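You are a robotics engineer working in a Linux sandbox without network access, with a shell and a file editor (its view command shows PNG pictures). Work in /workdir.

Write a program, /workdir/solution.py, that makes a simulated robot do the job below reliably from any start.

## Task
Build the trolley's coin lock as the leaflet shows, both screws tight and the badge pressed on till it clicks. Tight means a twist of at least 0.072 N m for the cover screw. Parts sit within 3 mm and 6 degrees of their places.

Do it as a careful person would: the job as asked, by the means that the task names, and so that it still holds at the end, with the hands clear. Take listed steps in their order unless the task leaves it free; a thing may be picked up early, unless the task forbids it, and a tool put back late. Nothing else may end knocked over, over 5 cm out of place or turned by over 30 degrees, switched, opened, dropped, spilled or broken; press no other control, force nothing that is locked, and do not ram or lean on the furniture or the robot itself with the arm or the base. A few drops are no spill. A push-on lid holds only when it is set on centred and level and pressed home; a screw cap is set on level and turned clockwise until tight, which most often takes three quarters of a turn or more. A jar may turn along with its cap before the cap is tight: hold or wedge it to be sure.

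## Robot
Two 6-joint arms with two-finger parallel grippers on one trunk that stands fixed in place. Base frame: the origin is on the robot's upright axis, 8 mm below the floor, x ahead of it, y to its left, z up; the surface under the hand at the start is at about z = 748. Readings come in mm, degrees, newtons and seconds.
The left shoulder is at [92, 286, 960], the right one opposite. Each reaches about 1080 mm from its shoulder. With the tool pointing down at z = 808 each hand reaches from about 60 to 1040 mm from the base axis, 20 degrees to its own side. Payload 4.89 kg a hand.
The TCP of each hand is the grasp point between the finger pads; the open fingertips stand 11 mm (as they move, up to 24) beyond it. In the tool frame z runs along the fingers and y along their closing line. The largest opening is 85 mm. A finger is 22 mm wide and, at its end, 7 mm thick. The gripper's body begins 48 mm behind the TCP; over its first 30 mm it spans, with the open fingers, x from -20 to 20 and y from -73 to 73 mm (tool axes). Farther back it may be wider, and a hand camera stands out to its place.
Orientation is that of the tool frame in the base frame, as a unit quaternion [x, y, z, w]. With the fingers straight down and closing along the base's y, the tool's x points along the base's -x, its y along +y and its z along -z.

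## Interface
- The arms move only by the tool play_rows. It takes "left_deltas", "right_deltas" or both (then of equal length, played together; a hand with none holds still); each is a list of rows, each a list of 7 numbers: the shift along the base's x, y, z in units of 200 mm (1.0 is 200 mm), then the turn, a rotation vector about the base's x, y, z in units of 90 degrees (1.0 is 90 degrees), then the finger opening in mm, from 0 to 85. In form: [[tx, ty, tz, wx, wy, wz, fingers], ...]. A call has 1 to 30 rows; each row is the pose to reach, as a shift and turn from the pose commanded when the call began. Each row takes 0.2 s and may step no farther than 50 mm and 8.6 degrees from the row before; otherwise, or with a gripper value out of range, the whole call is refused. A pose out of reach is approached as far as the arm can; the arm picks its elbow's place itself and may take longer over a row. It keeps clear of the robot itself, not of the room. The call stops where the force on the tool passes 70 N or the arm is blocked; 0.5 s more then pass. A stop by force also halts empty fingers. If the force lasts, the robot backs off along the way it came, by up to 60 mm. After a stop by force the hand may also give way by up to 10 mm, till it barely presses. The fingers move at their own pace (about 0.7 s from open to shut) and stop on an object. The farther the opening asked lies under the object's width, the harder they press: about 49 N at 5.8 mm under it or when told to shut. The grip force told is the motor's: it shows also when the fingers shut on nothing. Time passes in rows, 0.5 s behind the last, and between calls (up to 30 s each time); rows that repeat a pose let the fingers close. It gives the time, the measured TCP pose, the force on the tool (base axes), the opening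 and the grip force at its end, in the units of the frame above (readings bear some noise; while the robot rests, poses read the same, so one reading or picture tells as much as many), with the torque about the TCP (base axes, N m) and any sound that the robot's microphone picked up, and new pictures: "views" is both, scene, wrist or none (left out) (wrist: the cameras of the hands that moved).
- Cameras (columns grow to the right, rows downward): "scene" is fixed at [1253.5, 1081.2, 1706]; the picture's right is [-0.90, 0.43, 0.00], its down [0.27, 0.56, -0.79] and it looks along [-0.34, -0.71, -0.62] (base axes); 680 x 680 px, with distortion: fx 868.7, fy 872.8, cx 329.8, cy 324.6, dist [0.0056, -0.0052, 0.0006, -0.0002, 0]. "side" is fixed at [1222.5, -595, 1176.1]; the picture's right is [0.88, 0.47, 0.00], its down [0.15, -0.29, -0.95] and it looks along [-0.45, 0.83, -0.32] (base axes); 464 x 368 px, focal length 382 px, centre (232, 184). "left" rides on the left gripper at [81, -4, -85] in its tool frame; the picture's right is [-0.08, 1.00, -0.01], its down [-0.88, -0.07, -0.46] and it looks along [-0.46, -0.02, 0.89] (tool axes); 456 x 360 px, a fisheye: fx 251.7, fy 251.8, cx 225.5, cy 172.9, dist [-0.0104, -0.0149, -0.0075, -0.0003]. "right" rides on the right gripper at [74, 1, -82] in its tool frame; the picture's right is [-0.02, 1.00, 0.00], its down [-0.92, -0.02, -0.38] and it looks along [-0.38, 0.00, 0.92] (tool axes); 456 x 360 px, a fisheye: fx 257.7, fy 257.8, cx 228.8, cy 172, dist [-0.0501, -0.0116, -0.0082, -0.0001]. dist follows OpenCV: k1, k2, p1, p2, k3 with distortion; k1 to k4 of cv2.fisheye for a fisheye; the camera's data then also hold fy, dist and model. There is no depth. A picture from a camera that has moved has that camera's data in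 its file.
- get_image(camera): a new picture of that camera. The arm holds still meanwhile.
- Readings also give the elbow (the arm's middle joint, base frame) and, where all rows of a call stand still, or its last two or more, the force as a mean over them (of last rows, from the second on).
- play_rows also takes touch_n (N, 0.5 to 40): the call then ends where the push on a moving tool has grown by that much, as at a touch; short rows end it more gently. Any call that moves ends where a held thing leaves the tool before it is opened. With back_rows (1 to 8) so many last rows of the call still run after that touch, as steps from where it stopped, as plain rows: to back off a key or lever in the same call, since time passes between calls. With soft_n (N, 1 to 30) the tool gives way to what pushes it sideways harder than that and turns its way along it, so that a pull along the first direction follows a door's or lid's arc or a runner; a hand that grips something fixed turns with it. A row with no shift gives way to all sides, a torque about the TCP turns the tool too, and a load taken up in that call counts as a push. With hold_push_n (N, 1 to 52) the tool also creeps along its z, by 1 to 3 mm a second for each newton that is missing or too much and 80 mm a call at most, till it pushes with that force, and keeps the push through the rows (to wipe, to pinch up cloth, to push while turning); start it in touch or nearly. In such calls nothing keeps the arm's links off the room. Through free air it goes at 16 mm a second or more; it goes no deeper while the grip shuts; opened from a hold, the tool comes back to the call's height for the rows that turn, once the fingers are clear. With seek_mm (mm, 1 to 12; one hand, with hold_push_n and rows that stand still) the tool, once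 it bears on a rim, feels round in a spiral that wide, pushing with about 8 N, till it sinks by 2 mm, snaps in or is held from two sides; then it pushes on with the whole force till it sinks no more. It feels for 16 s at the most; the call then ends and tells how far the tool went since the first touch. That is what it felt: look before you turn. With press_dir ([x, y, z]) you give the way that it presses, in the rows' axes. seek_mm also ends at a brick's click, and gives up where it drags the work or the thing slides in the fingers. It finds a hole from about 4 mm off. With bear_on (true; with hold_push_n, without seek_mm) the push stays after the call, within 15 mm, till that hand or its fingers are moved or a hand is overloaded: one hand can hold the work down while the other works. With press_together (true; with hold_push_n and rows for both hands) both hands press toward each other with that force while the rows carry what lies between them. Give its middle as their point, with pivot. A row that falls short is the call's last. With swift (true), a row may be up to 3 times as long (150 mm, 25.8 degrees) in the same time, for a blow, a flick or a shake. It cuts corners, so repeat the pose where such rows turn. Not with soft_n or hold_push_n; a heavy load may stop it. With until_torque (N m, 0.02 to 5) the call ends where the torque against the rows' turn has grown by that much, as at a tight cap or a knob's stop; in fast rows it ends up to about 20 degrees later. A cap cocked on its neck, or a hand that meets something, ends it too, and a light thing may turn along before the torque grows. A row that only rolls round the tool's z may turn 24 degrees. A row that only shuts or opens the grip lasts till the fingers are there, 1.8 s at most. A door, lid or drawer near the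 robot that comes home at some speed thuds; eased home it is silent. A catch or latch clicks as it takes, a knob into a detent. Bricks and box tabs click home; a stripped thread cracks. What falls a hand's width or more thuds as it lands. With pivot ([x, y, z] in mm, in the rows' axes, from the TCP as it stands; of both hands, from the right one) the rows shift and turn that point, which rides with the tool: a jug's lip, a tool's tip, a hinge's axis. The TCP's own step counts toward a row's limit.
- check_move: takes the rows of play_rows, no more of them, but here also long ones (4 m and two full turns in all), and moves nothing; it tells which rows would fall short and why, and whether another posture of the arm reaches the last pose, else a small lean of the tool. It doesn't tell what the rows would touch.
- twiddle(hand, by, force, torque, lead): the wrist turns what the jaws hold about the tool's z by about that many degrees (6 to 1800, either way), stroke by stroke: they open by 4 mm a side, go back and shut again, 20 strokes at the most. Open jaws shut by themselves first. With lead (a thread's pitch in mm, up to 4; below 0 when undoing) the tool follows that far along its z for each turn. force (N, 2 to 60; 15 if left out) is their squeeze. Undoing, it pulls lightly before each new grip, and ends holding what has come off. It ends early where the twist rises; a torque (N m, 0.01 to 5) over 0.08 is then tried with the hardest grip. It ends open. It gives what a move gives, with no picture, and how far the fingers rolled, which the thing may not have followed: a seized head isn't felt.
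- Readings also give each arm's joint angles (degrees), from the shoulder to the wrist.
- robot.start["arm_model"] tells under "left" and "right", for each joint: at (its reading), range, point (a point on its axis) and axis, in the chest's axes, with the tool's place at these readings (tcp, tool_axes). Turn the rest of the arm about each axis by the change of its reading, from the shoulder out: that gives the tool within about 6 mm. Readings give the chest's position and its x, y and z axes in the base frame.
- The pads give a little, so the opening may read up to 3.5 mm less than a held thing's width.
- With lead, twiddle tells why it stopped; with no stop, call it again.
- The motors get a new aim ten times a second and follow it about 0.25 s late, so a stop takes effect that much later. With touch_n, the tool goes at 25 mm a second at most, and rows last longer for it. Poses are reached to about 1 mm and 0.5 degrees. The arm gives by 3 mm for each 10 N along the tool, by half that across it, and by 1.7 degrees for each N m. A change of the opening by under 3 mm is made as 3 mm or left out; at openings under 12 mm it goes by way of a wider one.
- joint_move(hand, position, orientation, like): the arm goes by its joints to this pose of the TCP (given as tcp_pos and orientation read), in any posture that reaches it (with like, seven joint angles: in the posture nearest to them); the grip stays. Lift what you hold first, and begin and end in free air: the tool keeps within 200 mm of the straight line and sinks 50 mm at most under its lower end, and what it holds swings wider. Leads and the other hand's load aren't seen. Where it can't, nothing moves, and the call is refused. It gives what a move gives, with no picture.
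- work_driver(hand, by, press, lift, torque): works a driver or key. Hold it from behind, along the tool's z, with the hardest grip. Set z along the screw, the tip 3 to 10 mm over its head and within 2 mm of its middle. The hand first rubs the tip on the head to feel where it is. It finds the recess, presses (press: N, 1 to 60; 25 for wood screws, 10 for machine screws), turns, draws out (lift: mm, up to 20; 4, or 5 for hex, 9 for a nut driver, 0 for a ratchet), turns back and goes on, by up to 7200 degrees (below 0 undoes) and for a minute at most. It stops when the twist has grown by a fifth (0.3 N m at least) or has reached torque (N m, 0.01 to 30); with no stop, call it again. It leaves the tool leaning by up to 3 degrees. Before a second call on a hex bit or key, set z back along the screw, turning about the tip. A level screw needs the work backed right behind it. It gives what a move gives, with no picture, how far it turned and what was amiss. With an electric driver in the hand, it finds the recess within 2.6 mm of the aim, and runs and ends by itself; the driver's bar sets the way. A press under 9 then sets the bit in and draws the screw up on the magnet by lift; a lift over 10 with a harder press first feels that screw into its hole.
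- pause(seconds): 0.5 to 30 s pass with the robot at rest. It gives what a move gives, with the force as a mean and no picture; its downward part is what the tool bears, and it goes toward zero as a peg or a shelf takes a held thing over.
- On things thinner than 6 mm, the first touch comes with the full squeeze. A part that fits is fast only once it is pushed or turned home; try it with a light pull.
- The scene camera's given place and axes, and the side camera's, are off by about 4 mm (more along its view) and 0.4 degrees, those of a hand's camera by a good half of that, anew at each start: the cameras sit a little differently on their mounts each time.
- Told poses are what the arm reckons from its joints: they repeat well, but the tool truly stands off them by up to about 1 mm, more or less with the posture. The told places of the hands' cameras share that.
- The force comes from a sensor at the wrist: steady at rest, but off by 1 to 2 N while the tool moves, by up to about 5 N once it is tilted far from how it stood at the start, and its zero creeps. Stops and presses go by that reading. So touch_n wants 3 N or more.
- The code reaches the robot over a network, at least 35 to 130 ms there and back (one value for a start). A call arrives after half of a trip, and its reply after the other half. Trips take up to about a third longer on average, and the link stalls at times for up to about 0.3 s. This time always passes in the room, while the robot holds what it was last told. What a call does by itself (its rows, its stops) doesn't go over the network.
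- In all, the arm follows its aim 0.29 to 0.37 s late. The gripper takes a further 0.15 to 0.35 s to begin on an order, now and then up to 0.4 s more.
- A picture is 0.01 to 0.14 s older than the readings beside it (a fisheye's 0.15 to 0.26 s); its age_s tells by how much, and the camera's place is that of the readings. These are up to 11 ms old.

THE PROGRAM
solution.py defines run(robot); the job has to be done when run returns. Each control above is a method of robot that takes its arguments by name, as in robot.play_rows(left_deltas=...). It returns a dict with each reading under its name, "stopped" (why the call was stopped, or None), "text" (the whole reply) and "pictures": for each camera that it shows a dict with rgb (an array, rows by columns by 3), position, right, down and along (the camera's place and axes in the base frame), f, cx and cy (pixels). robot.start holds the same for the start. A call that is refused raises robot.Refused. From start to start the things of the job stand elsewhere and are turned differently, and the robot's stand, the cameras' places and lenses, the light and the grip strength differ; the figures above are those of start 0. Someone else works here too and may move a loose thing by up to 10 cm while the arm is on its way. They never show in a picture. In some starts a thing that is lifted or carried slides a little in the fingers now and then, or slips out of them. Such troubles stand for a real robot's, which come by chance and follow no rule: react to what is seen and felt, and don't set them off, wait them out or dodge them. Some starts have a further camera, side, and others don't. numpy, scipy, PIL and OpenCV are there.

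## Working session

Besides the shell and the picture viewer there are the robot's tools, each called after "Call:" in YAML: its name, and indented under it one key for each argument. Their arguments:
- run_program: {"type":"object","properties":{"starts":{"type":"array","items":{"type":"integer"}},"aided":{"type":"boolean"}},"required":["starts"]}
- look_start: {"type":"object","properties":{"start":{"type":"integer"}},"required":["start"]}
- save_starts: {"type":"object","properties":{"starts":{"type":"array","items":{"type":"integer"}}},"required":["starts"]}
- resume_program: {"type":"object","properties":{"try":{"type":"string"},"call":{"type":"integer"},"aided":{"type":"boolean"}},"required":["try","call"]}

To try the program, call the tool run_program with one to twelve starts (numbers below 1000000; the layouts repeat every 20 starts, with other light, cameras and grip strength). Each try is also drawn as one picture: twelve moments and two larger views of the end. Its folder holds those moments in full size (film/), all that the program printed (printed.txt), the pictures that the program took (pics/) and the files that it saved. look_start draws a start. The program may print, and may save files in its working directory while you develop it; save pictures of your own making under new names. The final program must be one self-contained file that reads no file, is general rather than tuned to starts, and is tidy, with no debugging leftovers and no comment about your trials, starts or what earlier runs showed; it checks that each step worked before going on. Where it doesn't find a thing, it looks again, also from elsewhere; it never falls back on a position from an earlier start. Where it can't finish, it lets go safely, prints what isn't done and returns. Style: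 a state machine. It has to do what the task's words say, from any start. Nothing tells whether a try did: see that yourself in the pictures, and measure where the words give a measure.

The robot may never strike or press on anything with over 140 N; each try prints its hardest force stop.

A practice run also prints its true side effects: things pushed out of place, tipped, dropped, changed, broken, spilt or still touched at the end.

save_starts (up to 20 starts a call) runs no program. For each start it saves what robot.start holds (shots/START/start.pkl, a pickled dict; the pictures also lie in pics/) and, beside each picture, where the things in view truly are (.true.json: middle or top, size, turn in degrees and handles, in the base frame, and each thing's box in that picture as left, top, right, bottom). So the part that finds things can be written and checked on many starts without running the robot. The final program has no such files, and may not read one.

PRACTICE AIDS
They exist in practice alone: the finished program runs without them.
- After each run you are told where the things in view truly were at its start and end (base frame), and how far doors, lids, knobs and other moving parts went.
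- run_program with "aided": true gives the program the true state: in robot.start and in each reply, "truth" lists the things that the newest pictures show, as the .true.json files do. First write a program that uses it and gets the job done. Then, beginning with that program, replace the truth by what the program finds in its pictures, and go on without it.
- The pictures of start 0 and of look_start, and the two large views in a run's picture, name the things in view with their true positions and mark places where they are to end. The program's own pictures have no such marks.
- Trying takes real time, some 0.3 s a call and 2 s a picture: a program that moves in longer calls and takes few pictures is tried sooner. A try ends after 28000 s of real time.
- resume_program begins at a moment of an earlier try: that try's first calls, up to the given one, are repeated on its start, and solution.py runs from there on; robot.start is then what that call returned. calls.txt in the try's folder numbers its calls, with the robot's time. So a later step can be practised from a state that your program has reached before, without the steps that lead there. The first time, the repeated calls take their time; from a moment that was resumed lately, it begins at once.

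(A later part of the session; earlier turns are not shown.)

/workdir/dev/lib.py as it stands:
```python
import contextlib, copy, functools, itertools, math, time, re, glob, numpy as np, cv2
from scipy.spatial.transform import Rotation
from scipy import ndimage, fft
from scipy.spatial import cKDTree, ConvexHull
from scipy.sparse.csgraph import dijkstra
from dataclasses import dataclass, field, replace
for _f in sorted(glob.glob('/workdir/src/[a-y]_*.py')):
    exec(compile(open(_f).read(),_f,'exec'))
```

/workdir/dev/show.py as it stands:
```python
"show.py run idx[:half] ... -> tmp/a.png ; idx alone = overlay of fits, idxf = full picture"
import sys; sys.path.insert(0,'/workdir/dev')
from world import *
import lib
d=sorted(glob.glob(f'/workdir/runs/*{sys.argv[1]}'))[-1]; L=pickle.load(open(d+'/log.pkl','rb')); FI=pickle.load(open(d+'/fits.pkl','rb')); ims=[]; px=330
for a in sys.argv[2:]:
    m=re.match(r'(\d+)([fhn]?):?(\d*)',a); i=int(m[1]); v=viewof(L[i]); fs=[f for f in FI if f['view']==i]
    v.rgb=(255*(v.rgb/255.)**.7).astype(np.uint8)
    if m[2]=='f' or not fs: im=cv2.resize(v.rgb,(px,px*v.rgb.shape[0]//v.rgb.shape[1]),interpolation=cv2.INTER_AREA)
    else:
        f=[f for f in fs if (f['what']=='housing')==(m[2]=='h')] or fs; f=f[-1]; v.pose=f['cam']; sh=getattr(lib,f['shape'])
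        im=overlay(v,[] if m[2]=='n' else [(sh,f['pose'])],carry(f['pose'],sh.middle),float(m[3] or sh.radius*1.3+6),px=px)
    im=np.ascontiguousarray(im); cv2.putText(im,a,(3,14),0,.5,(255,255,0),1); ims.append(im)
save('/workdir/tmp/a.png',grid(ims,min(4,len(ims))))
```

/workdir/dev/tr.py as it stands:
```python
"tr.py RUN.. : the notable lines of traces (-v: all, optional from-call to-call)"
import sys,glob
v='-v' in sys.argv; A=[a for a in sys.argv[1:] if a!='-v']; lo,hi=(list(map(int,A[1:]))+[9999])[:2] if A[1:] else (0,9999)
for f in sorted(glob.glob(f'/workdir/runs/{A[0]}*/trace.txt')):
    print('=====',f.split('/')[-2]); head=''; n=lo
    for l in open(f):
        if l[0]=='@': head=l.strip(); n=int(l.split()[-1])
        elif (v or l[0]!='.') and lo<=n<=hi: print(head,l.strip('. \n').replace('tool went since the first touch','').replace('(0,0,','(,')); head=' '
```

Call:
run_program:
  starts: [121,122,123,124,125,126,127,128,129,130,131,133]
  aided: true

```text
start 121: the program ran to its end; ended at 1021 s after 423 calls; force stops 0; side effects: none; picture: runs/038_start121/film.png
truly, at the start (base frame, mm): coin drawer middle [894.0, 43.0, 742.0], turned 69.0 degrees; locking slide middle [816.0, 45.0, 742.0], turned -47.0 degrees; chain anchor middle [1014.0, -37.0, 742.0], turned 74.0 degrees; pawl buffer middle [840.0, 408.0, 746.0], turned 102.0 degrees; pawl middle [937.0, -61.0, 740.0], turned -80.0 degrees; pawl buffer middle [830.0, 452.0, 746.0], turned 102.0 degrees; pawl middle [824.0, -67.0, 740.0], turned 94.0 degrees; guide plate middle [780.0, -149.0, 740.0], turned 124.0 degrees; lock cover middle [618.0, 386.0, 749.0], turned 104.0 degrees; cover screw middle [858.0, 320.0, 755.0], turned 102.0 degrees; cover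 screw middle [849.0, 364.0, 755.0], turned 102.0 degrees; coin badge middle [941.0, 494.0, 740.0], turned 131.0 degrees; electric cross screwdriver middle [670.0, 492.0, 894.0], turned 102.0 degrees; cross screwdriver middle [650.0, 575.0, 836.0], turned 102.0 degrees; way bar (green end pushed in: it drives in; red: o middle [674.0, 493.0, 843.0], slid to 5.0 (shut -5.0, open 5.0); leaflet middle [604.0, 83.0, 874.0], turned 100.0 degrees
truly, at the end (base frame, mm): coin drawer middle [816.0, 198.0, 797.0], turned 102.0 degrees; locking slide middle [762.0, 187.0, 797.0], turned -78.0 degrees; chain anchor middle [718.0, 178.0, 797.0], turned 102.0 degrees; pawl middle [762.0, 174.0, 800.0], turned 102.0 degrees; pawl middle [757.0, 198.0, 800.0], turned 103.0 degrees; guide plate middle [759.0, 187.0, 810.0], turned 102.0 degrees; lock cover middle [774.0, 190.0, 809.0], turned 102.0 degrees; cover screw middle [786.0, 213.0, 807.0], turned -5.0 degrees; cover screw middle [794.0, 173.0, 807.0], turned -6.0 degrees; coin badge middle [748.0, 185.0, 825.0], turned 102.0 degrees; electric cross screwdriver middle [671.0, 491.0, 894.0], turned 113.0 degrees; cross screwdriver middle [650.0, 575.0, 836.0], turned 102.0 degrees; way bar (green end pushed in: it drives in; red: o middle [675.0, 493.0, 843.0], slid to 5.0 (shut -5.0, open 5.0); electric cross screwdriver shaft middle [669.0, 492.0, 790.0], turned to -3893.3 degrees (shut 0.0, open 360.0); stock carton middle [681.0, -355.0, 789.0], turned 154.0 degrees; stock carton middle [443.0, 627.0, 776.0], turned 138.0 degrees
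truly, parts that move: way bar (green end pushed in: it drives in; red: o slides from -5 (shut) to 5 (open) mm: 5 at the start, 5 to 5 on the way, 5 at the end; electric cross screwdriver shaft turns from 0 (shut) to 360 (open) degrees: 0 at the start, -3893.3 to 0 on the way, -3893.3 at the end
Trouble: forced

start 122: the program ran to its end; ended at 728 s after 322 calls; force stops 0; side effects: none; picture: runs/038_start122/film.png
truly, at the start (base frame, mm): coin drawer middle [884.0, 201.0, 739.0], turned 73.0 degrees; locking slide middle [801.0, -5.0, 739.0], turned -63.0 degrees; chain anchor middle [889.0, -154.0, 739.0], turned 115.0 degrees; pawl buffer middle [799.0, 437.0, 743.0], turned 104.0 degrees; pawl middle [843.0, 100.0, 737.0], turned 122.0 degrees; pawl buffer middle [788.0, 481.0, 743.0], turned 104.0 degrees; pawl middle [728.0, 54.0, 737.0], turned 81.0 degrees; guide plate middle [893.0, -37.0, 737.0], turned 137.0 degrees; lock cover middle [669.0, 400.0, 745.0], turned 114.0 degrees; cover screw middle [820.0, 350.0, 751.0], turned 104.0 degrees; cover screw middle [810.0, 393.0, 751.0], turned 104.0 degrees; coin badge middle [843.0, 515.0, 737.0], turned 69.0 degrees; electric cross screwdriver middle [627.0, 516.0, 891.0], turned 104.0 degrees; cross screwdriver middle [604.0, 598.0, 833.0], turned 104.0 degrees; way bar (green end pushed in: it drives in; red: o middle [631.0, 517.0, 840.0], slid to 5.0 (shut -5.0, open 5.0); leaflet middle [527.0, 96.0, 869.0], turned 97.0 degrees
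truly, at the end (base frame, mm): coin drawer middle [782.0, 227.0, 794.0], turned 104.0 degrees; locking slide middle [727.0, 214.0, 794.0], turned -76.0 degrees; chain anchor middle [685.0, 203.0, 794.0], turned 104.0 degrees; pawl middle [723.0, 225.0, 797.0], turned 104.0 degrees; pawl middle [728.0, 201.0, 797.0], turned 104.0 degrees; guide plate middle [726.0, 213.0, 807.0], turned 104.0 degrees; lock cover middle [739.0, 217.0, 805.0], turned 104.0 degrees; cover screw middle [751.0, 240.0, 804.0], turned 3.0 degrees; cover screw middle [761.0, 201.0, 804.0], turned -2.0 degrees; coin badge middle [714.0, 211.0, 822.0], turned 104.0 degrees; electric cross screwdriver middle [628.0, 516.0, 891.0], turned 104.0 degrees; way bar (green end pushed in: it drives in; red: o middle [632.0, 517.0, 840.0], slid to 5.0 (shut -5.0, open 5.0); cross screwdriver middle [604.0, 598.0, 833.0], turned 104.0 degrees; electric cross screwdriver shaft middle [626.0, 516.0, 787.0], turned to -3969.1 degrees (shut 0.0, open 360.0); stock carton middle [644.0, -315.0, 785.0], turned 142.0 degrees; stock carton middle [404.0, 656.0, 773.0], turned 100.0 degrees
truly, parts that move: way bar (green end pushed in: it drives in; red: o slides from -5 (shut) to 5 (open) mm: 5 at the start, 5 to 5 on the way, 5 at the end; electric cross screwdriver shaft turns from 0 (shut) to 360 (open) degrees: 0 at the start, -3969.1 to 0 on the way, -3969.1 at the end

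start 123: the program ran to its end; ended at 2389 s after 1118 calls; force stops 0; side effects: none; picture: runs/038_start123/film.png
truly, at the start (base frame, mm): coin drawer middle [1004.0, -12.0, 755.0], turned 117.0 degrees; locking slide middle [895.0, -157.0, 755.0], turned 60.0 degrees; chain anchor middle [988.0, -202.0, 755.0], turned 72.0 degrees; pawl buffer middle [892.0, 238.0, 758.0], turned 91.0 degrees; pawl middle [790.0, -108.0, 752.0], turned 105.0 degrees; pawl buffer middle [891.0, 283.0, 758.0], turned 91.0 degrees; pawl middle [861.0, -215.0, 752.0], turned 72.0 degrees; guide plate middle [799.0, -317.0, 752.0], turned 74.0 degrees; lock cover middle [649.0, 248.0, 761.0], turned 96.0 degrees; cover screw middle [894.0, 148.0, 767.0], turned 91.0 degrees; cover screw middle [893.0, 193.0, 767.0], turned 91.0 degrees; coin badge middle [976.0, 346.0, 753.0], turned 70.0 degrees; leaflet middle [594.0, -50.0, 884.0], turned 100.0 degrees; electric cross screwdriver middle [741.0, 352.0, 906.0], turned 91.0 degrees; stock carton middle [556.0, -428.0, 801.0], turned 37.0 degrees; way bar (green end pushed in: it drives in; red: o middle [746.0, 353.0, 856.0], slid to 5.0 (shut -5.0, open 5.0)
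truly, at the end (base frame, mm): coin drawer middle [1004.0, -12.0, 755.0], turned 117.0 degrees; locking slide middle [895.0, -157.0, 755.0], turned 60.0 degrees; chain anchor middle [1054.0, -196.0, 753.0], turned 1.0 degrees; pawl buffer middle [892.0, 238.0, 758.0], turned 91.0 degrees; pawl middle [790.0, -108.0, 752.0], turned 105.0 degrees; pawl buffer middle [891.0, 283.0, 758.0], turned 91.0 degrees; pawl middle [861.0, -215.0, 752.0], turned 72.0 degrees; guide plate middle [799.0, -317.0, 752.0], turned 74.0 degrees; lock cover middle [649.0, 248.0, 761.0], turned 96.0 degrees; cover screw middle [894.0, 148.0, 767.0], turned 91.0 degrees; cover screw middle [893.0, 193.0, 767.0], turned 91.0 degrees; coin badge middle [976.0, 346.0, 753.0], turned 70.0 degrees; stock carton middle [556.0, -428.0, 801.0], turned 37.0 degrees; electric cross screwdriver middle [741.0, 352.0, 906.0], turned 91.0 degrees; stock carton middle [550.0, 486.0, 786.0], turned 116.0 degrees; cross screwdriver middle [737.0, 437.0, 848.0], turned 91.0 degrees
truly, parts that move: way bar (green end pushed in: it drives in; red: o slides from -5 (shut) to 5 (open) mm: 5 at the start, 5 to 5 on the way, 5 at the end; electric cross screwdriver shaft turns from 0 (shut) to 360 (open) degrees: 0 at the start, 0 to 0 on the way, 0 at the end
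Trouble: what the right hand held slipped out
Trouble: what the right hand held slipped out
Trouble: the chain anchor wasn't found
Trouble: the chain anchor wasn't found
Trouble: the chain anchor wasn't found
Trouble: the chain anchor wasn't found
Trouble: the chain anchor wasn't found
Trouble: the chain anchor wasn't found
Trouble: the chain anchor wasn't found
Trouble: the chain anchor wasn't found
Trouble: the chain anchor wasn't found
Not done: seat the chain anchor, seat the locking slide, seat the pawl buffer, seat the pawl buffer, seat the pawl, seat the pawl, seat the guide plate, seat the coin drawer, seat the lock cover, seat the cover screw, seat the cover screw, seat the coin badge, tighten a cover screw, tighten a cover screw, press the badge on

start 124: the program ran to its end; ended at 2145 s after 937 calls; force stops 0; side effects: none; picture: runs/038_start124/film.png
truly, at the start (base frame, mm): coin drawer middle [767.0, -278.0, 743.0], turned 69.0 degrees; locking slide middle [824.0, -218.0, 743.0], turned 88.0 degrees; chain anchor middle [866.0, -396.0, 743.0], turned 113.0 degrees; pawl buffer middle [922.0, 145.0, 747.0], turned 84.0 degrees; pawl middle [770.0, -235.0, 741.0], turned 71.0 degrees; pawl buffer middle [927.0, 189.0, 747.0], turned 84.0 degrees; pawl middle [889.0, -172.0, 741.0], turned 114.0 degrees; guide plate middle [862.0, -300.0, 741.0], turned 130.0 degrees; lock cover middle [747.0, 190.0, 749.0], turned 51.0 degrees; cover screw middle [912.0, 55.0, 755.0], turned 84.0 degrees; cover screw middle [917.0, 100.0, 755.0], turned 84.0 degrees; coin badge middle [1022.0, 232.0, 741.0], turned 85.0 degrees; electric cross screwdriver middle [787.0, 278.0, 895.0], turned 84.0 degrees; way bar (green end pushed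 in: it drives in; red: o middle [792.0, 277.0, 844.0], slid to 5.0 (shut -5.0, open 5.0); leaflet middle [584.0, -163.0, 862.0], turned 85.0 degrees; cross screwdriver middle [795.0, 363.0, 837.0], turned 84.0 degrees
truly, at the end (base frame, mm): coin drawer middle [834.0, -47.0, 798.0], turned 83.0 degrees; locking slide middle [779.0, -41.0, 798.0], turned -96.0 degrees; chain anchor middle [735.0, -35.0, 798.0], turned 84.0 degrees; pawl buffer middle [765.0, -60.0, 799.0], turned 83.0 degrees; pawl middle [778.0, -28.0, 801.0], turned 84.0 degrees; pawl buffer middle [769.0, -18.0, 799.0], turned 99.0 degrees; pawl middle [776.0, -52.0, 801.0], turned 84.0 degrees; guide plate middle [777.0, -40.0, 811.0], turned 84.0 degrees; lock cover middle [711.0, 150.0, 749.0], turned 57.0 degrees; cover screw middle [912.0, 55.0, 755.0], turned 84.0 degrees; cover screw middle [917.0, 100.0, 755.0], turned 84.0 degrees; coin badge middle [1022.0, 232.0, 741.0], turned 85.0 degrees; stock carton middle [500.0, -533.0, 791.0], turned 82.0 degrees; stock carton middle [582.0, 483.0, 779.0], turned 99.0 degrees; electric cross screwdriver middle [787.0, 278.0, 895.0], turned 84.0 degrees; cross screwdriver middle [795.0, 363.0, 837.0], turned 84.0 degrees
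truly, parts that move: way bar (green end pushed in: it drives in; red: o slides from -5 (shut) to 5 (open) mm: 5 at the start, 5 to 5 on the way, 5 at the end; electric cross screwdriver shaft turns from 0 (shut) to 360 (open) degrees: 0 at the start, 0 to 0 on the way, 0 at the end
Trouble: forced
Trouble: there is no way to take the pawl buffer
Trouble: there is no way to take the pawl buffer
Trouble: there is no way to take the pawl buffer
Trouble: there is no way to take the pawl buffer
Trouble: there is no way to take the pawl buffer
Trouble: the pawl buffer wasn't found
Trouble: the pawl buffer wasn't found
Trouble: there is no way to take the pawl buffer
Trouble: the pawl buffer wasn't found
Trouble: the pawl buffer wasn't found
Trouble: there is no way to take the pawl buffer
Not done: seat the pawl buffer, seat the lock cover, seat the cover screw, seat the cover screw, seat the coin badge, tighten a cover screw, tighten a cover screw, press the badge on

start 125: the program ran to its end; ended at 1018 s after 432 calls; force stops 0; side effects: none; picture: runs/038_start125/film.png
truly, at the start (base frame, mm): coin drawer middle [871.0, -27.0, 752.0], turned 51.0 degrees; locking slide middle [662.0, -147.0, 752.0], turned -112.0 degrees; chain anchor middle [827.0, 471.0, 752.0], turned -156.0 degrees; pawl buffer middle [834.0, 369.0, 756.0], turned 99.0 degrees; pawl middle [796.0, -17.0, 750.0], turned 56.0 degrees; pawl buffer middle [827.0, 414.0, 756.0], turned 99.0 degrees; pawl middle [850.0, 59.0, 750.0], turned -71.0 degrees; guide plate middle [912.0, -224.0, 750.0], turned 79.0 degrees; lock cover middle [718.0, 354.0, 759.0], turned 102.0 degrees; cover screw middle [848.0, 281.0, 765.0], turned 99.0 degrees; cover screw middle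 [841.0, 325.0, 765.0], turned 99.0 degrees; coin badge middle [771.0, -88.0, 750.0], turned -174.0 degrees; electric cross screwdriver middle [668.0, 461.0, 904.0], turned 99.0 degrees; cross screwdriver middle [652.0, 545.0, 846.0], turned 99.0 degrees; way bar (green end pushed in: it drives in; red: o middle [672.0, 462.0, 853.0], slid to 5.0 (shut -5.0, open 5.0); electric cross screwdriver shaft middle [667.0, 461.0, 800.0], turned to 0.0 degrees (shut 0.0, open 360.0)
truly, at the end (base frame, mm): coin drawer middle [800.0, 162.0, 807.0], turned 99.0 degrees; locking slide middle [746.0, 152.0, 807.0], turned 99.0 degrees; chain anchor middle [702.0, 145.0, 807.0], turned 100.0 degrees; pawl middle [742.0, 164.0, 810.0], turned 99.0 degrees; pawl middle [746.0, 140.0, 810.0], turned 100.0 degrees; guide plate middle [744.0, 152.0, 820.0], turned 99.0 degrees; lock cover middle [757.0, 154.0, 819.0], turned 99.0 degrees; cover screw middle [771.0, 177.0, 817.0], turned -7.0 degrees; cover screw middle [778.0, 137.0, 817.0], turned -14.0 degrees; coin badge middle [732.0, 150.0, 835.0], turned 99.0 degrees; electric cross screwdriver middle [668.0, 464.0, 904.0], turned 99.0 degrees; cross screwdriver middle [652.0, 545.0, 846.0], turned 99.0 degrees; way bar (green end pushed in: it drives in; red: o middle [673.0, 463.0, 853.0], slid to 5.0 (shut -5.0, open 5.0); stock carton middle [623.0, -366.0, 802.0], turned 146.0 degrees; electric cross screwdriver shaft middle [667.0, 461.0, 800.0], turned to -3890.8 degrees (shut 0.0, open 360.0); stock carton middle [442.0, 604.0, 783.0], turned 76.0 degrees
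truly, parts that move: way bar (green end pushed in: it drives in; red: o slides from -5 (shut) to 5 (open) mm: 5 at the start, 5 to 5 on the way, 5 at the end; electric cross screwdriver shaft turns from 0 (shut) to 360 (open) degrees: 0 at the start, -3890.8 to 0 on the way, -3890.8 at the end
Trouble: what the left hand held slipped out
Trouble: forced
Trouble: forced

start 126: the simulator could not run this start; take another

start 127: the program ran to its end; ended at 1262 s after 513 calls; force stops 0; side effects: none; picture: runs/038_start127/film.png
truly, at the start (base frame, mm): coin drawer middle [726.0, -244.0, 738.0], turned 89.0 degrees; locking slide middle [799.0, -302.0, 738.0], turned 92.0 degrees; chain anchor middle [950.0, -333.0, 738.0], turned 67.0 degrees; pawl buffer middle [896.0, 143.0, 741.0], turned 85.0 degrees; pawl middle [817.0, -179.0, 736.0], turned 98.0 degrees; pawl buffer middle [899.0, 188.0, 741.0], turned 85.0 degrees; pawl middle [748.0, -191.0, 736.0], turned 109.0 degrees; guide plate middle [754.0, -377.0, 735.0], turned 75.0 degrees; lock cover middle [731.0, 169.0, 744.0], turned 77.0 degrees; cover screw middle [888.0, 53.0, 750.0], turned 85.0 degrees; cover screw middle [892.0, 98.0, 750.0], turned 85.0 degrees; coin badge middle [1021.0, 196.0, 736.0], turned 95.0 degrees; electric cross screwdriver middle [757.0, 272.0, 889.0], turned 85.0 degrees; leaflet middle [521.0, -91.0, 866.0], turned 85.0 degrees; way bar (green end pushed in: it drives in; red: o middle [761.0, 272.0, 839.0], slid to 5.0 (shut -5.0, open 5.0); stock carton middle [448.0, -551.0, 784.0], turned 90.0 degrees
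truly, at the end (base frame, mm): coin drawer middle [813.0, -51.0, 793.0], turned 86.0 degrees; locking slide middle [758.0, -46.0, 793.0], turned -95.0 degrees; chain anchor middle [714.0, -43.0, 793.0], turned 85.0 degrees; pawl buffer middle [744.0, -67.0, 793.0], turned 146.0 degrees; pawl middle [757.0, -34.0, 796.0], turned 86.0 degrees; pawl buffer middle [747.0, -24.0, 793.0], turned 11.0 degrees; guide plate middle [756.0, -46.0, 806.0], turned 85.0 degrees; lock cover middle [770.0, -47.0, 804.0], turned 85.0 degrees; cover screw middle [785.0, -69.0, 802.0], turned -1.0 degrees; cover screw middle [788.0, -29.0, 802.0], turned -32.0 degrees; coin badge middle [744.0, -45.0, 821.0], turned 86.0 degrees; stock carton middle [448.0, -551.0, 784.0], turned 90.0 degrees; stock carton middle [569.0, 485.0, 769.0], turned 60.0 degrees; electric cross screwdriver middle [757.0, 273.0, 889.0], turned 86.0 degrees; cross screwdriver middle [761.0, 357.0, 831.0], turned 85.0 degrees; way bar (green end pushed in: it drives in; red: o middle [761.0, 272.0, 839.0], slid to 5.0 (shut -5.0, open 5.0)
truly, parts that move: way bar (green end pushed in: it drives in; red: o slides from -5 (shut) to 5 (open) mm: 5 at the start, 5 to 5 on the way, 5 at the end; electric cross screwdriver shaft turns from 0 (shut) to 360 (open) degrees: 0 at the start, -3877.9 to 0 on the way, -3877.9 at the end
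Trouble: forced
Trouble: forced
Trouble: the cover screw wasn't gripped

start 128: the program ran to its end; ended at 2457 s after 1090 calls; force stops 2, the hardest at 70 N; side effects: none; picture: runs/038_start128/film.png
truly, at the start (base frame, mm): coin drawer middle [824.0, 50.0, 755.0], turned 113.0 degrees; locking slide middle [853.0, 556.0, 755.0], turned 170.0 degrees; chain anchor middle [919.0, -63.0, 755.0], turned 129.0 degrees; pawl buffer middle [816.0, 422.0, 758.0], turned 85.0 degrees; pawl middle [741.0, 53.0, 753.0], turned 103.0 degrees; pawl buffer middle [805.0, 465.0, 758.0], turned 104.0 degrees; pawl middle [875.0, 116.0, 753.0], turned 73.0 degrees; guide plate middle [939.0, 16.0, 752.0], turned 83.0 degrees; lock cover middle [686.0, 370.0, 761.0], turned 105.0 degrees; cover screw middle [838.0, 334.0, 767.0], turned 104.0 degrees; cover screw middle [827.0, 378.0, 767.0], turned 104.0 degrees; coin badge middle [787.0, -36.0, 753.0], turned 28.0 degrees; electric cross screwdriver middle [643.0, 499.0, 906.0], turned 104.0 degrees; cross screwdriver middle [620.0, 581.0, 848.0], turned 104.0 degrees; way bar (green end pushed in: it drives in; red: o middle [647.0, 500.0, 856.0], slid to 5.0 (shut -5.0, open 5.0); electric cross screwdriver shaft middle [642.0, 499.0, 803.0], turned to 0.0 degrees (shut 0.0, open 360.0)
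truly, at the end (base frame, mm): coin drawer middle [824.0, 50.0, 755.0], turned 113.0 degrees; locking slide middle [746.0, 198.0, 810.0], turned 104.0 degrees; chain anchor middle [703.0, 187.0, 810.0], turned 104.0 degrees; pawl buffer middle [729.0, 216.0, 810.0], turned 160.0 degrees; pawl middle [887.0, 185.0, 753.0], turned 114.0 degrees; pawl buffer middle [739.0, 174.0, 810.0], turned -174.0 degrees; pawl middle [741.0, 210.0, 813.0], turned 104.0 degrees; guide plate middle [939.0, 16.0, 752.0], turned 83.0 degrees; lock cover middle [686.0, 370.0, 761.0], turned 105.0 degrees; cover screw middle [838.0, 334.0, 767.0], turned 104.0 degrees; cover screw middle [827.0, 378.0, 767.0], turned 104.0 degrees; coin badge middle [787.0, -36.0, 753.0], turned 28.0 degrees; electric cross screwdriver middle [643.0, 499.0, 906.0], turned 104.0 degrees; cross screwdriver middle [620.0, 581.0, 848.0], turned 104.0 degrees; way bar (green end pushed in: it drives in; red: o middle [647.0, 500.0, 856.0], slid to 5.0 (shut -5.0, open 5.0); electric cross screwdriver shaft middle [642.0, 499.0, 803.0], turned to 0.0 degrees (shut 0.0, open 360.0)
truly, parts that move: way bar (green end pushed in: it drives in; red: o slides from -5 (shut) to 5 (open) mm: 5 at the start, 5 to 5 on the way, 5 at the end; electric cross screwdriver shaft turns from 0 (shut) to 360 (open) degrees: 0 at the start, 0 to 0 on the way, 0 at the end
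Trouble: the pawl doesn't sit in its place
Trouble: the pawl buffer wasn't gripped
Trouble: the pawl buffer wasn't gripped
Trouble: the pawl buffer wasn't gripped
Trouble: the pawl buffer wasn't gripped
Trouble: the pawl buffer wasn't gripped
Trouble: the pawl buffer wasn't gripped
Trouble: the pawl buffer wasn't found
Trouble: the pawl buffer wasn't found
Trouble: the pawl buffer wasn't found
Trouble: the pawl buffer wasn't found
Trouble: the pawl buffer wasn't found
Not done: seat the pawl buffer, seat the pawl, seat the guide plate, seat the coin drawer, seat the lock cover, seat the cover screw, seat the cover screw, seat the coin badge, tighten a cover screw, tighten a cover screw, press the badge on

start 129: the program ran to its end; ended at 1036 s after 432 calls; force stops 0; side effects: none; picture: runs/038_start129/film.png
truly, at the start (base frame, mm): coin drawer middle [910.0, -215.0, 756.0], turned 78.0 degrees; locking slide middle [824.0, -133.0, 756.0], turned -54.0 degrees; chain anchor middle [836.0, -327.0, 756.0], turned 83.0 degrees; pawl buffer middle [891.0, 228.0, 759.0], turned 90.0 degrees; pawl middle [887.0, -279.0, 753.0], turned -62.0 degrees; pawl buffer middle [891.0, 273.0, 759.0], turned 90.0 degrees; pawl middle [705.0, -168.0, 753.0], turned 83.0 degrees; guide plate middle [975.0, 346.0, 753.0], turned 117.0 degrees; lock cover middle [744.0, 206.0, 762.0], turned 82.0 degrees; cover screw middle [892.0, 138.0, 768.0], turned 90.0 degrees; cover screw middle [892.0, 183.0, 768.0], turned 90.0 degrees; coin badge middle [793.0, -265.0, 754.0], turned -157.0 degrees; electric cross screwdriver middle [741.0, 345.0, 907.0], turned 90.0 degrees; leaflet middle [539.0, 43.0, 887.0], turned 90.0 degrees; way bar (green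 end pushed in: it drives in; red: o middle [746.0, 345.0, 857.0], slid to 5.0 (shut -5.0, open 5.0); electric cross screwdriver shaft middle [741.0, 345.0, 803.0], turned to 0.0 degrees (shut 0.0, open 360.0)
truly, at the end (base frame, mm): coin drawer middle [826.0, 28.0, 811.0], turned 90.0 degrees; locking slide middle [771.0, 27.0, 811.0], turned 90.0 degrees; chain anchor middle [726.0, 27.0, 811.0], turned 91.0 degrees; pawl middle [769.0, 40.0, 813.0], turned 90.0 degrees; pawl middle [769.0, 15.0, 813.0], turned 91.0 degrees; guide plate middle [768.0, 28.0, 824.0], turned 89.0 degrees; lock cover middle [783.0, 28.0, 822.0], turned 90.0 degrees; cover screw middle [800.0, 48.0, 820.0], turned -31.0 degrees; cover screw middle [800.0, 8.0, 820.0], turned -17.0 degrees; coin badge middle [757.0, 28.0, 838.0], turned 90.0 degrees; stock carton middle [560.0, -481.0, 807.0], turned 135.0 degrees; electric cross screwdriver middle [742.0, 346.0, 907.0], turned 91.0 degrees; cross screwdriver middle [738.0, 430.0, 849.0], turned 90.0 degrees; stock carton middle [550.0, 525.0, 785.0], turned 62.0 degrees; way bar (green end pushed in: it drives in; red: o middle [746.0, 345.0, 857.0], slid to 5.0 (shut -5.0, open 5.0); electric cross screwdriver shaft middle [741.0, 345.0, 803.0], turned to -3893.6 degrees (shut 0.0, open 360.0)
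truly, parts that move: way bar (green end pushed in: it drives in; red: o slides from -5 (shut) to 5 (open) mm: 5 at the start, 5 to 5 on the way, 5 at the end; electric cross screwdriver shaft turns from 0 (shut) to 360 (open) degrees: 0 at the start, -3893.6 to 0 on the way, -3893.6 at the end
Trouble: the locking slide wasn't gripped
Trouble: forced
Trouble: forced

start 130: the program ran to its end; ended at 1132 s after 460 calls; force stops 0; side effects: none; picture: runs/038_start130/film.png
truly, at the start (base frame, mm): coin drawer middle [878.0, -229.0, 747.0], turned 61.0 degrees; locking slide middle [982.0, -228.0, 747.0], turned 51.0 degrees; chain anchor middle [808.0, -374.0, 747.0], turned 71.0 degrees; pawl buffer middle [903.0, 129.0, 750.0], turned 83.0 degrees; pawl middle [781.0, -239.0, 745.0], turned 89.0 degrees; pawl buffer middle [908.0, 173.0, 750.0], turned 83.0 degrees; pawl middle [784.0, -301.0, 745.0], turned 91.0 degrees; guide plate middle [953.0, 275.0, 744.0], turned 91.0 degrees; lock cover middle [687.0, 157.0, 753.0], turned 93.0 degrees; cover screw middle [892.0, 39.0, 759.0], turned 83.0 degrees; cover screw middle [897.0, 84.0, 759.0], turned 83.0 degrees; coin badge middle [724.0, -423.0, 745.0], turned 8.0 degrees; electric cross screwdriver middle [769.0, 263.0, 898.0], turned 83.0 degrees; way bar (green end pushed in: it drives in; red: o middle [773.0, 262.0, 848.0], slid to 5.0 (shut -5.0, open 5.0); cross screwdriver middle [776.0, 347.0, 840.0], turned 83.0 degrees; electric cross screwdriver shaft middle [768.0, 263.0, 794.0], turned to 0.0 degrees (shut 0.0, open 360.0)
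truly, at the end (base frame, mm): coin drawer middle [813.0, -62.0, 802.0], turned 83.0 degrees; locking slide middle [758.0, -56.0, 802.0], turned 83.0 degrees; chain anchor middle [714.0, -51.0, 802.0], turned 83.0 degrees; pawl middle [754.0, -68.0, 805.0], turned 83.0 degrees; pawl middle [757.0, -45.0, 805.0], turned 92.0 degrees; guide plate middle [756.0, -56.0, 815.0], turned 85.0 degrees; lock cover middle [770.0, -57.0, 813.0], turned 83.0 degrees; cover screw middle [785.0, -79.0, 811.0], turned -37.0 degrees; cover screw middle [789.0, -39.0, 811.0], turned -80.0 degrees; coin badge middle [744.0, -54.0, 829.0], turned 83.0 degrees; stock carton middle [488.0, -496.0, 794.0], turned 72.0 degrees; stock carton middle [611.0, 476.0, 779.0], turned 91.0 degrees; electric cross screwdriver middle [769.0, 263.0, 898.0], turned 83.0 degrees; cross screwdriver middle [776.0, 347.0, 840.0], turned 83.0 degrees
truly, parts that move: way bar (green end pushed in: it drives in; red: o slides from -5 (shut) to 5 (open) mm: 5 at the start, 5 to 5 on the way, 5 at the end; electric cross screwdriver shaft turns from 0 (shut) to 360 (open) degrees: 0 at the start, -3940.5 to 0 on the way, -3940.5 at the end
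Trouble: the lock cover didn't go in
Trouble: forced
Trouble: forced

start 131: the program ran to its end; ended at 893 s after 389 calls; force stops 0; side effects: lock cover is still touched; picture: runs/038_start131/film.png
truly, at the start (base frame, mm): coin drawer middle [993.0, -52.0, 755.0], turned 106.0 degrees; locking slide middle [711.0, -32.0, 755.0], turned -103.0 degrees; chain anchor middle [933.0, -127.0, 755.0], turned 145.0 degrees; pawl buffer middle [857.0, 336.0, 759.0], turned 97.0 degrees; pawl middle [816.0, -73.0, 753.0], turned 59.0 degrees; pawl buffer middle [852.0, 381.0, 759.0], turned 97.0 degrees; pawl middle [759.0, 506.0, 753.0], turned 3.0 degrees; guide plate middle [976.0, -230.0, 753.0], turned 106.0 degrees; lock cover middle [655.0, 313.0, 762.0], turned 105.0 degrees; cover screw middle [869.0, 247.0, 767.0], turned 97.0 degrees; cover screw middle [863.0, 292.0, 767.0], turned 97.0 degrees; coin badge middle [830.0, -144.0, 753.0], turned 162.0 degrees; electric cross screwdriver middle [695.0, 433.0, 907.0], turned 97.0 degrees; cross screwdriver middle [681.0, 517.0, 849.0], turned 97.0 degrees; leaflet middle [566.0, 25.0, 878.0], turned 97.0 degrees; way bar (green end pushed in: it drives in; red: o middle [699.0, 434.0, 856.0], slid to 5.0 (shut -5.0, open 5.0)
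truly, at the end (base frame, mm): coin drawer middle [818.0, 129.0, 810.0], turned 97.0 degrees; locking slide middle [763.0, 122.0, 810.0], turned -83.0 degrees; chain anchor middle [721.0, 117.0, 816.0], turned 97.0 degrees; pawl buffer middle [748.0, 142.0, 811.0], turned 172.0 degrees; pawl middle [759.0, 134.0, 813.0], turned 97.0 degrees; pawl buffer middle [753.0, 100.0, 811.0], turned 173.0 degrees; pawl middle [762.0, 109.0, 813.0], turned 98.0 degrees; guide plate middle [760.0, 123.0, 823.0], turned 95.0 degrees; lock cover middle [680.0, 114.0, 819.0], turned 12.0 degrees; cover screw middle [869.0, 247.0, 767.0], turned 97.0 degrees; cover screw middle [863.0, 292.0, 767.0], turned 97.0 degrees; coin badge middle [830.0, -144.0, 753.0], turned 162.0 degrees; leaflet middle [566.0, 25.0, 878.0], turned 97.0 degrees; stock carton middle [619.0, -409.0, 801.0], turned 111.0 degrees; way bar (green end pushed in: it drives in; red: o middle [699.0, 434.0, 856.0], slid to 5.0 (shut -5.0, open 5.0); electric cross screwdriver shaft middle [694.0, 433.0, 803.0], turned to 0.0 degrees (shut 0.0, open 360.0)
truly, parts that move: way bar (green end pushed in: it drives in; red: o slides from -5 (shut) to 5 (open) mm: 5 at the start, 5 to 5 on the way, 5 at the end; electric cross screwdriver shaft turns from 0 (shut) to 360 (open) degrees: 0 at the start, 0 to 0 on the way, 0 at the end
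Trouble: forced
Trouble: the lock cover wasn't found
Trouble: the left arm was stopped (it touches something)
Trouble: the left arm was stopped (it touches something)
Trouble: the left arm was stopped (it touches something)
Trouble: the left arm was stopped (it touches something)
Trouble: the left arm was stopped (it touches something)
Trouble: the left arm was stopped (it touches something)
Trouble: the left arm was stopped (it touches something)
Trouble: the left arm was stopped (it touches something)
Trouble: the left arm was stopped (it touches something)
Not done: seat the lock cover, seat the cover screw, seat the cover screw, seat the coin badge, tighten a cover screw, tighten a cover screw, press the badge on

start 133: the program ran to its end; ended at 828 s after 346 calls; force stops 0; side effects: none; picture: runs/038_start133/film.png
truly, at the start (base frame, mm): coin drawer middle [809.0, -209.0, 746.0], turned 71.0 degrees; locking slide middle [718.0, -168.0, 746.0], turned 64.0 degrees; chain anchor middle [912.0, -216.0, 746.0], turned 66.0 degrees; pawl buffer middle [894.0, 210.0, 750.0], turned 88.0 degrees; pawl middle [850.0, -112.0, 744.0], turned 105.0 degrees; pawl buffer middle [895.0, 255.0, 750.0], turned 88.0 degrees; pawl middle [796.0, -349.0, 744.0], turned 72.0 degrees; guide plate middle [725.0, -346.0, 744.0], turned 88.0 degrees; lock cover middle [774.0, 183.0, 753.0], turned 65.0 degrees; cover screw middle [891.0, 120.0, 759.0], turned 88.0 degrees; cover screw middle [893.0, 165.0, 759.0], turned 88.0 degrees; coin badge middle [983.0, 237.0, 744.0], turned 142.0 degrees; electric cross screwdriver middle [748.0, 332.0, 898.0], turned 88.0 degrees; way bar (green end pushed in: it drives in; red: o middle [753.0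, 332.0, 847.0], slid to 5.0 (shut -5.0, open 5.0); cross screwdriver middle [748.0, 417.0, 840.0], turned 88.0 degrees; electric cross screwdriver shaft middle [748.0, 332.0, 794.0], turned to 0.0 degrees (shut 0.0, open 360.0)
truly, at the end (base frame, mm): coin drawer middle [822.0, 12.0, 801.0], turned 89.0 degrees; locking slide middle [766.0, 14.0, 801.0], turned -91.0 degrees; chain anchor middle [723.0, 15.0, 801.0], turned 88.0 degrees; pawl middle [765.0, 1.0, 804.0], turned 88.0 degrees; pawl middle [765.0, 26.0, 804.0], turned 89.0 degrees; guide plate middle [765.0, 13.0, 814.0], turned 89.0 degrees; lock cover middle [778.0, 13.0, 813.0], turned 88.0 degrees; cover screw middle [796.0, 33.0, 811.0], turned -27.0 degrees; cover screw middle [795.0, -7.0, 811.0], turned -31.0 degrees; coin badge middle [752.0, 14.0, 829.0], turned 88.0 degrees; stock carton middle [522.0, -450.0, 794.0], turned 125.0 degrees; electric cross screwdriver middle [750.0, 332.0, 898.0], turned 88.0 degrees; stock carton middle [547.0, 493.0, 782.0], turned 53.0 degrees; cross screwdriver middle [748.0, 417.0, 840.0], turned 88.0 degrees; way bar (green end pushed in: it drives in; red: o middle [754.0, 332.0, 847.0], slid to 5.0 (shut -5.0, open 5.0)
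truly, parts that move: way bar (green end pushed in: it drives in; red: o slides from -5 (shut) to 5 (open) mm: 5 at the start, 5 to 5 on the way, 5 at the end; electric cross screwdriver shaft turns from 0 (shut) to 360 (open) degrees: 0 at the start, -3908.2 to 0 on the way, -3908.2 at the end
Trouble: forced
```

```bash
cd /workdir; python dev/tr.py 038_start128 -v 0 1000 | grep -n "TROUBLE" | head -2; python dev/tr.py 038_start128 0 260 | cut -c1-190 | head -30
```

```text
42:  TROUBLE the pawl doesn't sit in its place
57:  TROUBLE the pawl buffer wasn't gripped
===== 038_start128
@inspect buffer 96 #31 sits True 0.54 0.57 (,0) true(-0.7,0.3,-0.7)y-19t0
@seat pawl 149 #44 load 0.67 CH (0.1,0.7,0.6)(0.5,-0.7,-6.5) true(0.6,1.8,-0.1)y-1t0
@inspect pawl 155 #46 sits False 0.82 (0.2,0.2,-0.1)(,4.7) true(-0.1,-1.6,0.1)y5t0
  TROUBLE the pawl doesn't sit in its place
@set_down pawl 169 #49 load 0.72 CH (0.2,0.2,0.3)(0,-0.1,5.3) true(0.6,0.1,-0.6)y-0t0
@recheck pawl 177 #52 sits True 0.52 0.57 (,0) true(-0.6,0.4,-1.0)y-19t0
  #52 sits False 0.45 0.58 (-2.0,0.2,3.6)(0.6,9.7,0) true(-1.2,-0.4,-1.0)y8t0
@approach buffer 181 #53 confirm pawl buffer 0.48  (0.3,-0.4,0)(-0.5,-5.4,0)
  take left cost 0 [740 173 841  74   0   0] (0, 0, 13.5) w 0.0/8 F 0.1 closer 0
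  TROUBLE the pawl buffer wasn't gripped
@seek_part buffer 191 rummage [55, 56, 57] 0.54@[724 211 828]/14 0.51@[737 174 818]/10 0.48@[726 212 824]/14 true(4.9,5.3,-17.8)y46t0
  rummage [58, 59, 60] 0.60@[740 175 814]/3 0.60@[740 175 814]/4 0.09@[780 168 805]/2 true(-1.1,-0.9,-3.9)y-19t0
@approach buffer 204 #62 confirm pawl buffer 0.54  (-1.8,0.9,-0.2)(2.9,5.8,-0.1)
  take right cost 3 [739 172 841  84   3   0] (0, 0, 13.5) w 0.0/8 F 0.0 closer 0
  TROUBLE the pawl buffer wasn't gripped
@seek_part buffer 216 rummage [63, 64, 65] 0.52@[738 175 816]/9 0.36@[723 211 828]/12 0.12@[771  83 800]/94 true(0.8,-0.7,-6.2)y-18t0
  rummage [66, 67, 68] 0.57@[740 175 814]/2 0.57@[740 175 814]/2 0.35@[731 216 824]/11 true(-1.1,-0.9,-4.1)y-19t0
  rummage [69, 70, 71] 0.68@[740 174 816]/12 0.67@[740 174 817]/11 0.59@[740 175 816]/4 true(-1.4,-0.4,-6.0)y5t0
  rummage [72, 73, 74] 0.60@[740 175 815]/2 0.60@[740 175 815]/1 0.60@[740 175 815]/2 true(-1.2,-0.9,-4.6)y47t0
@approach buffer 242 > stopped in row 1 (left hand): the force on the tool passed its limit at 70 N (the readings are from after the stop)
  take left cost 9 [740 176 842  78  -9   2] (0, 0, 13.5) w 0.0/8 F 0.2 closer 0
  TROUBLE the pawl buffer wasn't gripped
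@seek_part buffer 253 rummage [77, 78, 79] 0.55@[725 213 827]/8 0.16@[736 347 754]/90 0.15@[733 346 753]/92 true(3.7,2.6,-17.1)y34t0
  rummage [80, 81, 82] 0.61@[740 175 814]/5 0.60@[740 175 814]/5 0.07@[804 456 758]/1 true(-1.0,-1.1,-3.7)y-19t0
  rummage [83, 84, 85] 0.70@[740 175 816]/3 0.70@[740 175 816]/3 0.70@[740 175 816]/3 true(-1.1,-0.8,-5.7)y47t0
  rummage [86, 87, 88] 0.61@[740 175 815]/2 0.60@[740 175 815]/2 0.16@[754 209 827]/10 true(-1.1,-0.9,-4.7)y71t0
  rummage [89, 90, 91] 0.45@[743 172 818]/10 0.21@[692 184 810]/3 0.20@[692 184 818]/1 true(-3.8,2.0,-7.9)y-19t0
  rummage [92, 93, 94] 0.62@[740 175 814]/1 0.61@[740 175 814]/0 0.14@[730 246 756]/0 true(-0.9,-0.6,-4.5)y71t0
```

```bash
cd /workdir && python dev/tr.py 038_start130 | cut -c1-190 | head -30; python dev/tr.py 038_start123 0 220 | cut -c1-170 | head -36
```

```text
===== 038_start130
@seat anchor 49 #19 load 0.70 CH (-0.2,-0.2,1.9)(0.1,-0.6,0) true(1.1,-0.7,-2.0)y-0t0
@seat cover 208 TROUBLE the lock cover didn't go in
@seat cover 214 miss 215 (1.0,1.9,3.7)(0.2,0.4,-4.7) (0.2,-0.4,-0.7)
@seat screw 235 DROPPED at (17.0,20.0,93.0) -> [ 47.  73. -56.] t85
@seek_part screw 237 rummage [65, 66, 67] 0.52@[825  11 743]/85 0.14@[ 739 -165  756]/6 0.13@[ 745 -154  746]/90 true(-0.2,-0.6,0.1)y-1t85
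  rummage [68, 69, 70] 0.63@[825  10 743]/84 0.26@[823   9 743]/86 0.24@[880  84 755]/92 true(-0.4,-0.4,0.3)y-2t85
@approach screw 249 drag left -14 85.0 [ 769   15  776 -101    4   20] (26.6,48.3)
@look_again screw 261 #73 confirm cover screw 0.01 GONE (0.1,2.4,-1.2)(2.0,0,0.1)
@seek_part screw 263 rummage [74, 75, 76] 0.63@[836   9 743]/85 0.55@[907 168 761]/6 0.39@[901 128 763]/0 true(-0.2,0.4,0.3)y5t85
  rummage [77, 78, 79] 0.63@[836   9 743]/85 0.23@[889  40 770]/1 0.18@[815  37 761]/7 true(-0.1,0.5,0.4)y5t85
  rummage [80, 81, 82] 0.63@[836   9 743]/85 0.27@[762  -6 784]/86 0.23@[762  60 764]/6 true(-0.3,0,0.4)y8t85
  rummage [83, 84, 85] 0.48@[891  40 770]/6 0.11@[780 -83 820]/1 0.11@[ 820 -103  820]/2 true(1.4,-1.1,-11.2)y-74t0
@approach screw 287 drag left -3 0 [823   8 773 100   0   0] (11.2,-1.5)
@approach screw 301 take left cost 109 [847   8 763  93   0   0] (0, 0, 16.5) w 33.2/33 F 24.3 closer 0
@set_down screw 311 #91 load 0.65 CH (-0.1,-0.4,-0.1)(2.0,-5.8,-0.1) true(-0.2,-0.3,-0.8)y10t85
@approach screw 319 take left cost 69 [ 637  176  763 -178    2  -54] (0, 0, 31.5) w 8.7/8.7 F 64.4 closer 0
@inspect screw 338 #97 sits True 0.47 0.53 (,0) true(-0.2,0.6,-1.3)y44t0
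@stow_driver badge 385 lower (0,0.6,53.9) F (0.4,-0.6,-1.2)
  lower (-0.2,-0.5,53.9) F (0.8,-0.5,-1.9)
  lower (0.8,-0.4,54.1) F (0.5,-1.5,-2.4)
  lower (0.6,-1.0,54.0) F (0.6,-0.7,-2.6)
@seat badge 417 DROPPED at (-24.0,-43.0,83.0) -> [ -42. -200.  -54.] t0
@seek_part badge 419 rummage [111, 112, 113] 0.87@[ 703 -252  744]/1 0.74@[ 703 -252  745]/179 0.23@[ 687 -247  745]/1 true(1.4,0.7,0.5)y-0t0
  rummage [114, 115, 116] 0.90@[ 703 -251  745]/1 0.75@[ 703 -251  745]/178 0.14@[ 700 -257  751]/92 true(1.3,0.3,0)y0t0
@finish  457 END calls 460 pics 122 t 1132 real 1394
===== 038_start123
@survey anchor 2 search cover[649 249]6/0 drawer[1003  -11]-153/0 badge[976 346]-20/0 plate[ 798 -317]-15/0 anchor MISSING slide[ 895 -157]149/0 pawl[ 789 -107]15/0 pawl[
@seek_part anchor 38 rummage [17, 18, 19] 0.00@[735  35 824]/91 0.00@[770 -52 812]/89 0.00@[740  35 823]/91 true(252.6,-237.4,-68.8)y-19t0
  rummage [20, 21, 22] 0.00@[833  59 822]/95 0.00@[812 126 768]/77 0.00@[774 -65 812]/95 true(155.2,-261.1,-66.5)y-37t0
  rummage [23, 24, 25] 0.00@[805  33 818]/94 0.00@[760  36 825]/98 0.00@[795  32 827]/94 true(182.9,-235.0,-62.7)y-17t0
  rummage [26, 27, 28] 0.00@[798 -46 805]/104 0.00@[753 124 767]/74 0.00@[740  18 825]/89 true(189.7,-156.3,-49.9)y-23t0
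  rummage [29, 30, 31] 0.00@[762 107 814]/91 0.00@[774 110 804]/98 0.00@[743   9 826]/86 true(225.7,-309.3,-58.9)y-17t0
  rummage [32, 33, 34]
  rummage [35, 36, 37]
  rummage [38, 39, 40]
  rummage [41, 42, 43] 0.47@[ 987 -202  753]/1 0.28@[ 987 -201  754]/89 0.17@[1010 -210  754]/90 true(1.0,0.5,2.1)y-0t0
  rummage [44, 45, 46] 0.64@[ 987 -202  753]/1 0.24@[ 987 -201  754]/91 0.12@[1011 -209  754]/89 true(0.8,0.3,2.3)y-1t0
@approach anchor 101 #48 confirm chain anchor 0.54  (-0.1,-0.3,0)
@set_down anchor 112 > stopped in row 30 (right hand): the held thing left the tool
  TROUBLE what the right hand held slipped out
@seek_part anchor 113 rummage [49, 50, 51] 0.31@[1090 -236  753]/2 0.31@[1090 -236  753]/2 0.23@[1089 -236  754]/89 true(0.8,0.4,1.9)y-1t180
  rummage [52, 53, 54] 0.46@[1091 -236  753]/1 0.27@[1090 -235  754]/87 0.08@[1065 -232  754]/92 true(0.5,0.2,1.7)y-0t180
  rummage [55, 56, 57]
  rummage [58, 59, 60] 0.26@[1090 -236  754]/89 0.07@[1081 -233  765]/90 0.03@[1078 -224  754]/89 true(1.2,0,1.0)y-3t180
  rummage [61, 62, 63] 0.48@[1091 -236  753]/1 0.26@[1090 -234  754]/88 0.10@[1067 -231  754]/92 true(0.5,-0.1,1.6)y1t180
  rummage [64, 65, 66]
@approach anchor 153 #69 confirm chain anchor 0.42  (0.2,0.3,0)
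  #70 confirm chain anchor 0.21 GONE (-0.1,-0.2,0)
@seek_part anchor 159 rummage [71, 72, 73] 0.45@[1090 -235  753]/1 0.33@[1091 -234  754]/89 0.13@[1067 -231  754]/91 true(1.0,-0.6,1.8)y1t180
  rummage [74, 75, 76] 0.48@[1090 -236  753]/3 0.28@[1090 -237  754]/91 0.07@[1080 -234  764]/91 true(0.7,-0.2,1.8)y-0t180
  rummage [77, 78, 79] 0.34@[1091 -236  753]/1 0.23@[1090 -235  754]/90 0.23@[1090 -235  754]/90 true(0.5,-0.4,2.0)y0t180
  rummage [80, 81, 82] 0.50@[1091 -235  753]/2 0.29@[1090 -237  754]/91 0.09@[1066 -230  753]/92 true(0.5,-0.5,2.0)y1t180
  rummage [83, 84, 85] 0.33@[1090 -236  753]/1 0.31@[1090 -236  754]/90 0.09@[1081 -233  764]/91 true(0.6,0,1.8)y-0t180
  rummage [86, 87, 88] 0.49@[1090 -236  754]/2 0.28@[1090 -234  754]/89 0.09@[1066 -230  754]/91 true(0.7,-0.3,1.0)y1t180
  rummage [89, 90, 91]
  rummage [92, 93, 94] 0.00@[798 -61 813]/89 0.00@[796 -48 768]/89 true(293.3,-175.0,-58.0)y-15t180
@approach anchor 207 #95 confirm chain anchor 0.51  (-0.3,0.8,0)
  #96 confirm chain anchor 0.52  (-0.1,-1.0,0)(0.1,0,-1.7)
  #96 confirm chain anchor 0.51  (0,0.8,0)(-0.1,0,1.7)
  take right cost 67 [1071 -232  773  168   -9  -41] (0, 0, 9) w 16.0/16 F 48.1 closer 0
@set_down anchor 219 > heard: thud
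```

```bash
cd /workdir && python dev/show.py 038_start128 31:14 51:14 52:14 70:14 && cp tmp/a.png tmp/b.png && python dev/show.py 038_start123 44 52 69 70 && python -c "
import cv2,numpy as np
cv2.imwrite('/workdir/tmp/a.png',np.vstack([cv2.imread('/workdir/tmp/b.png'),cv2.imread('/workdir/tmp/a.png')]))"
```

```text
(no output)
```

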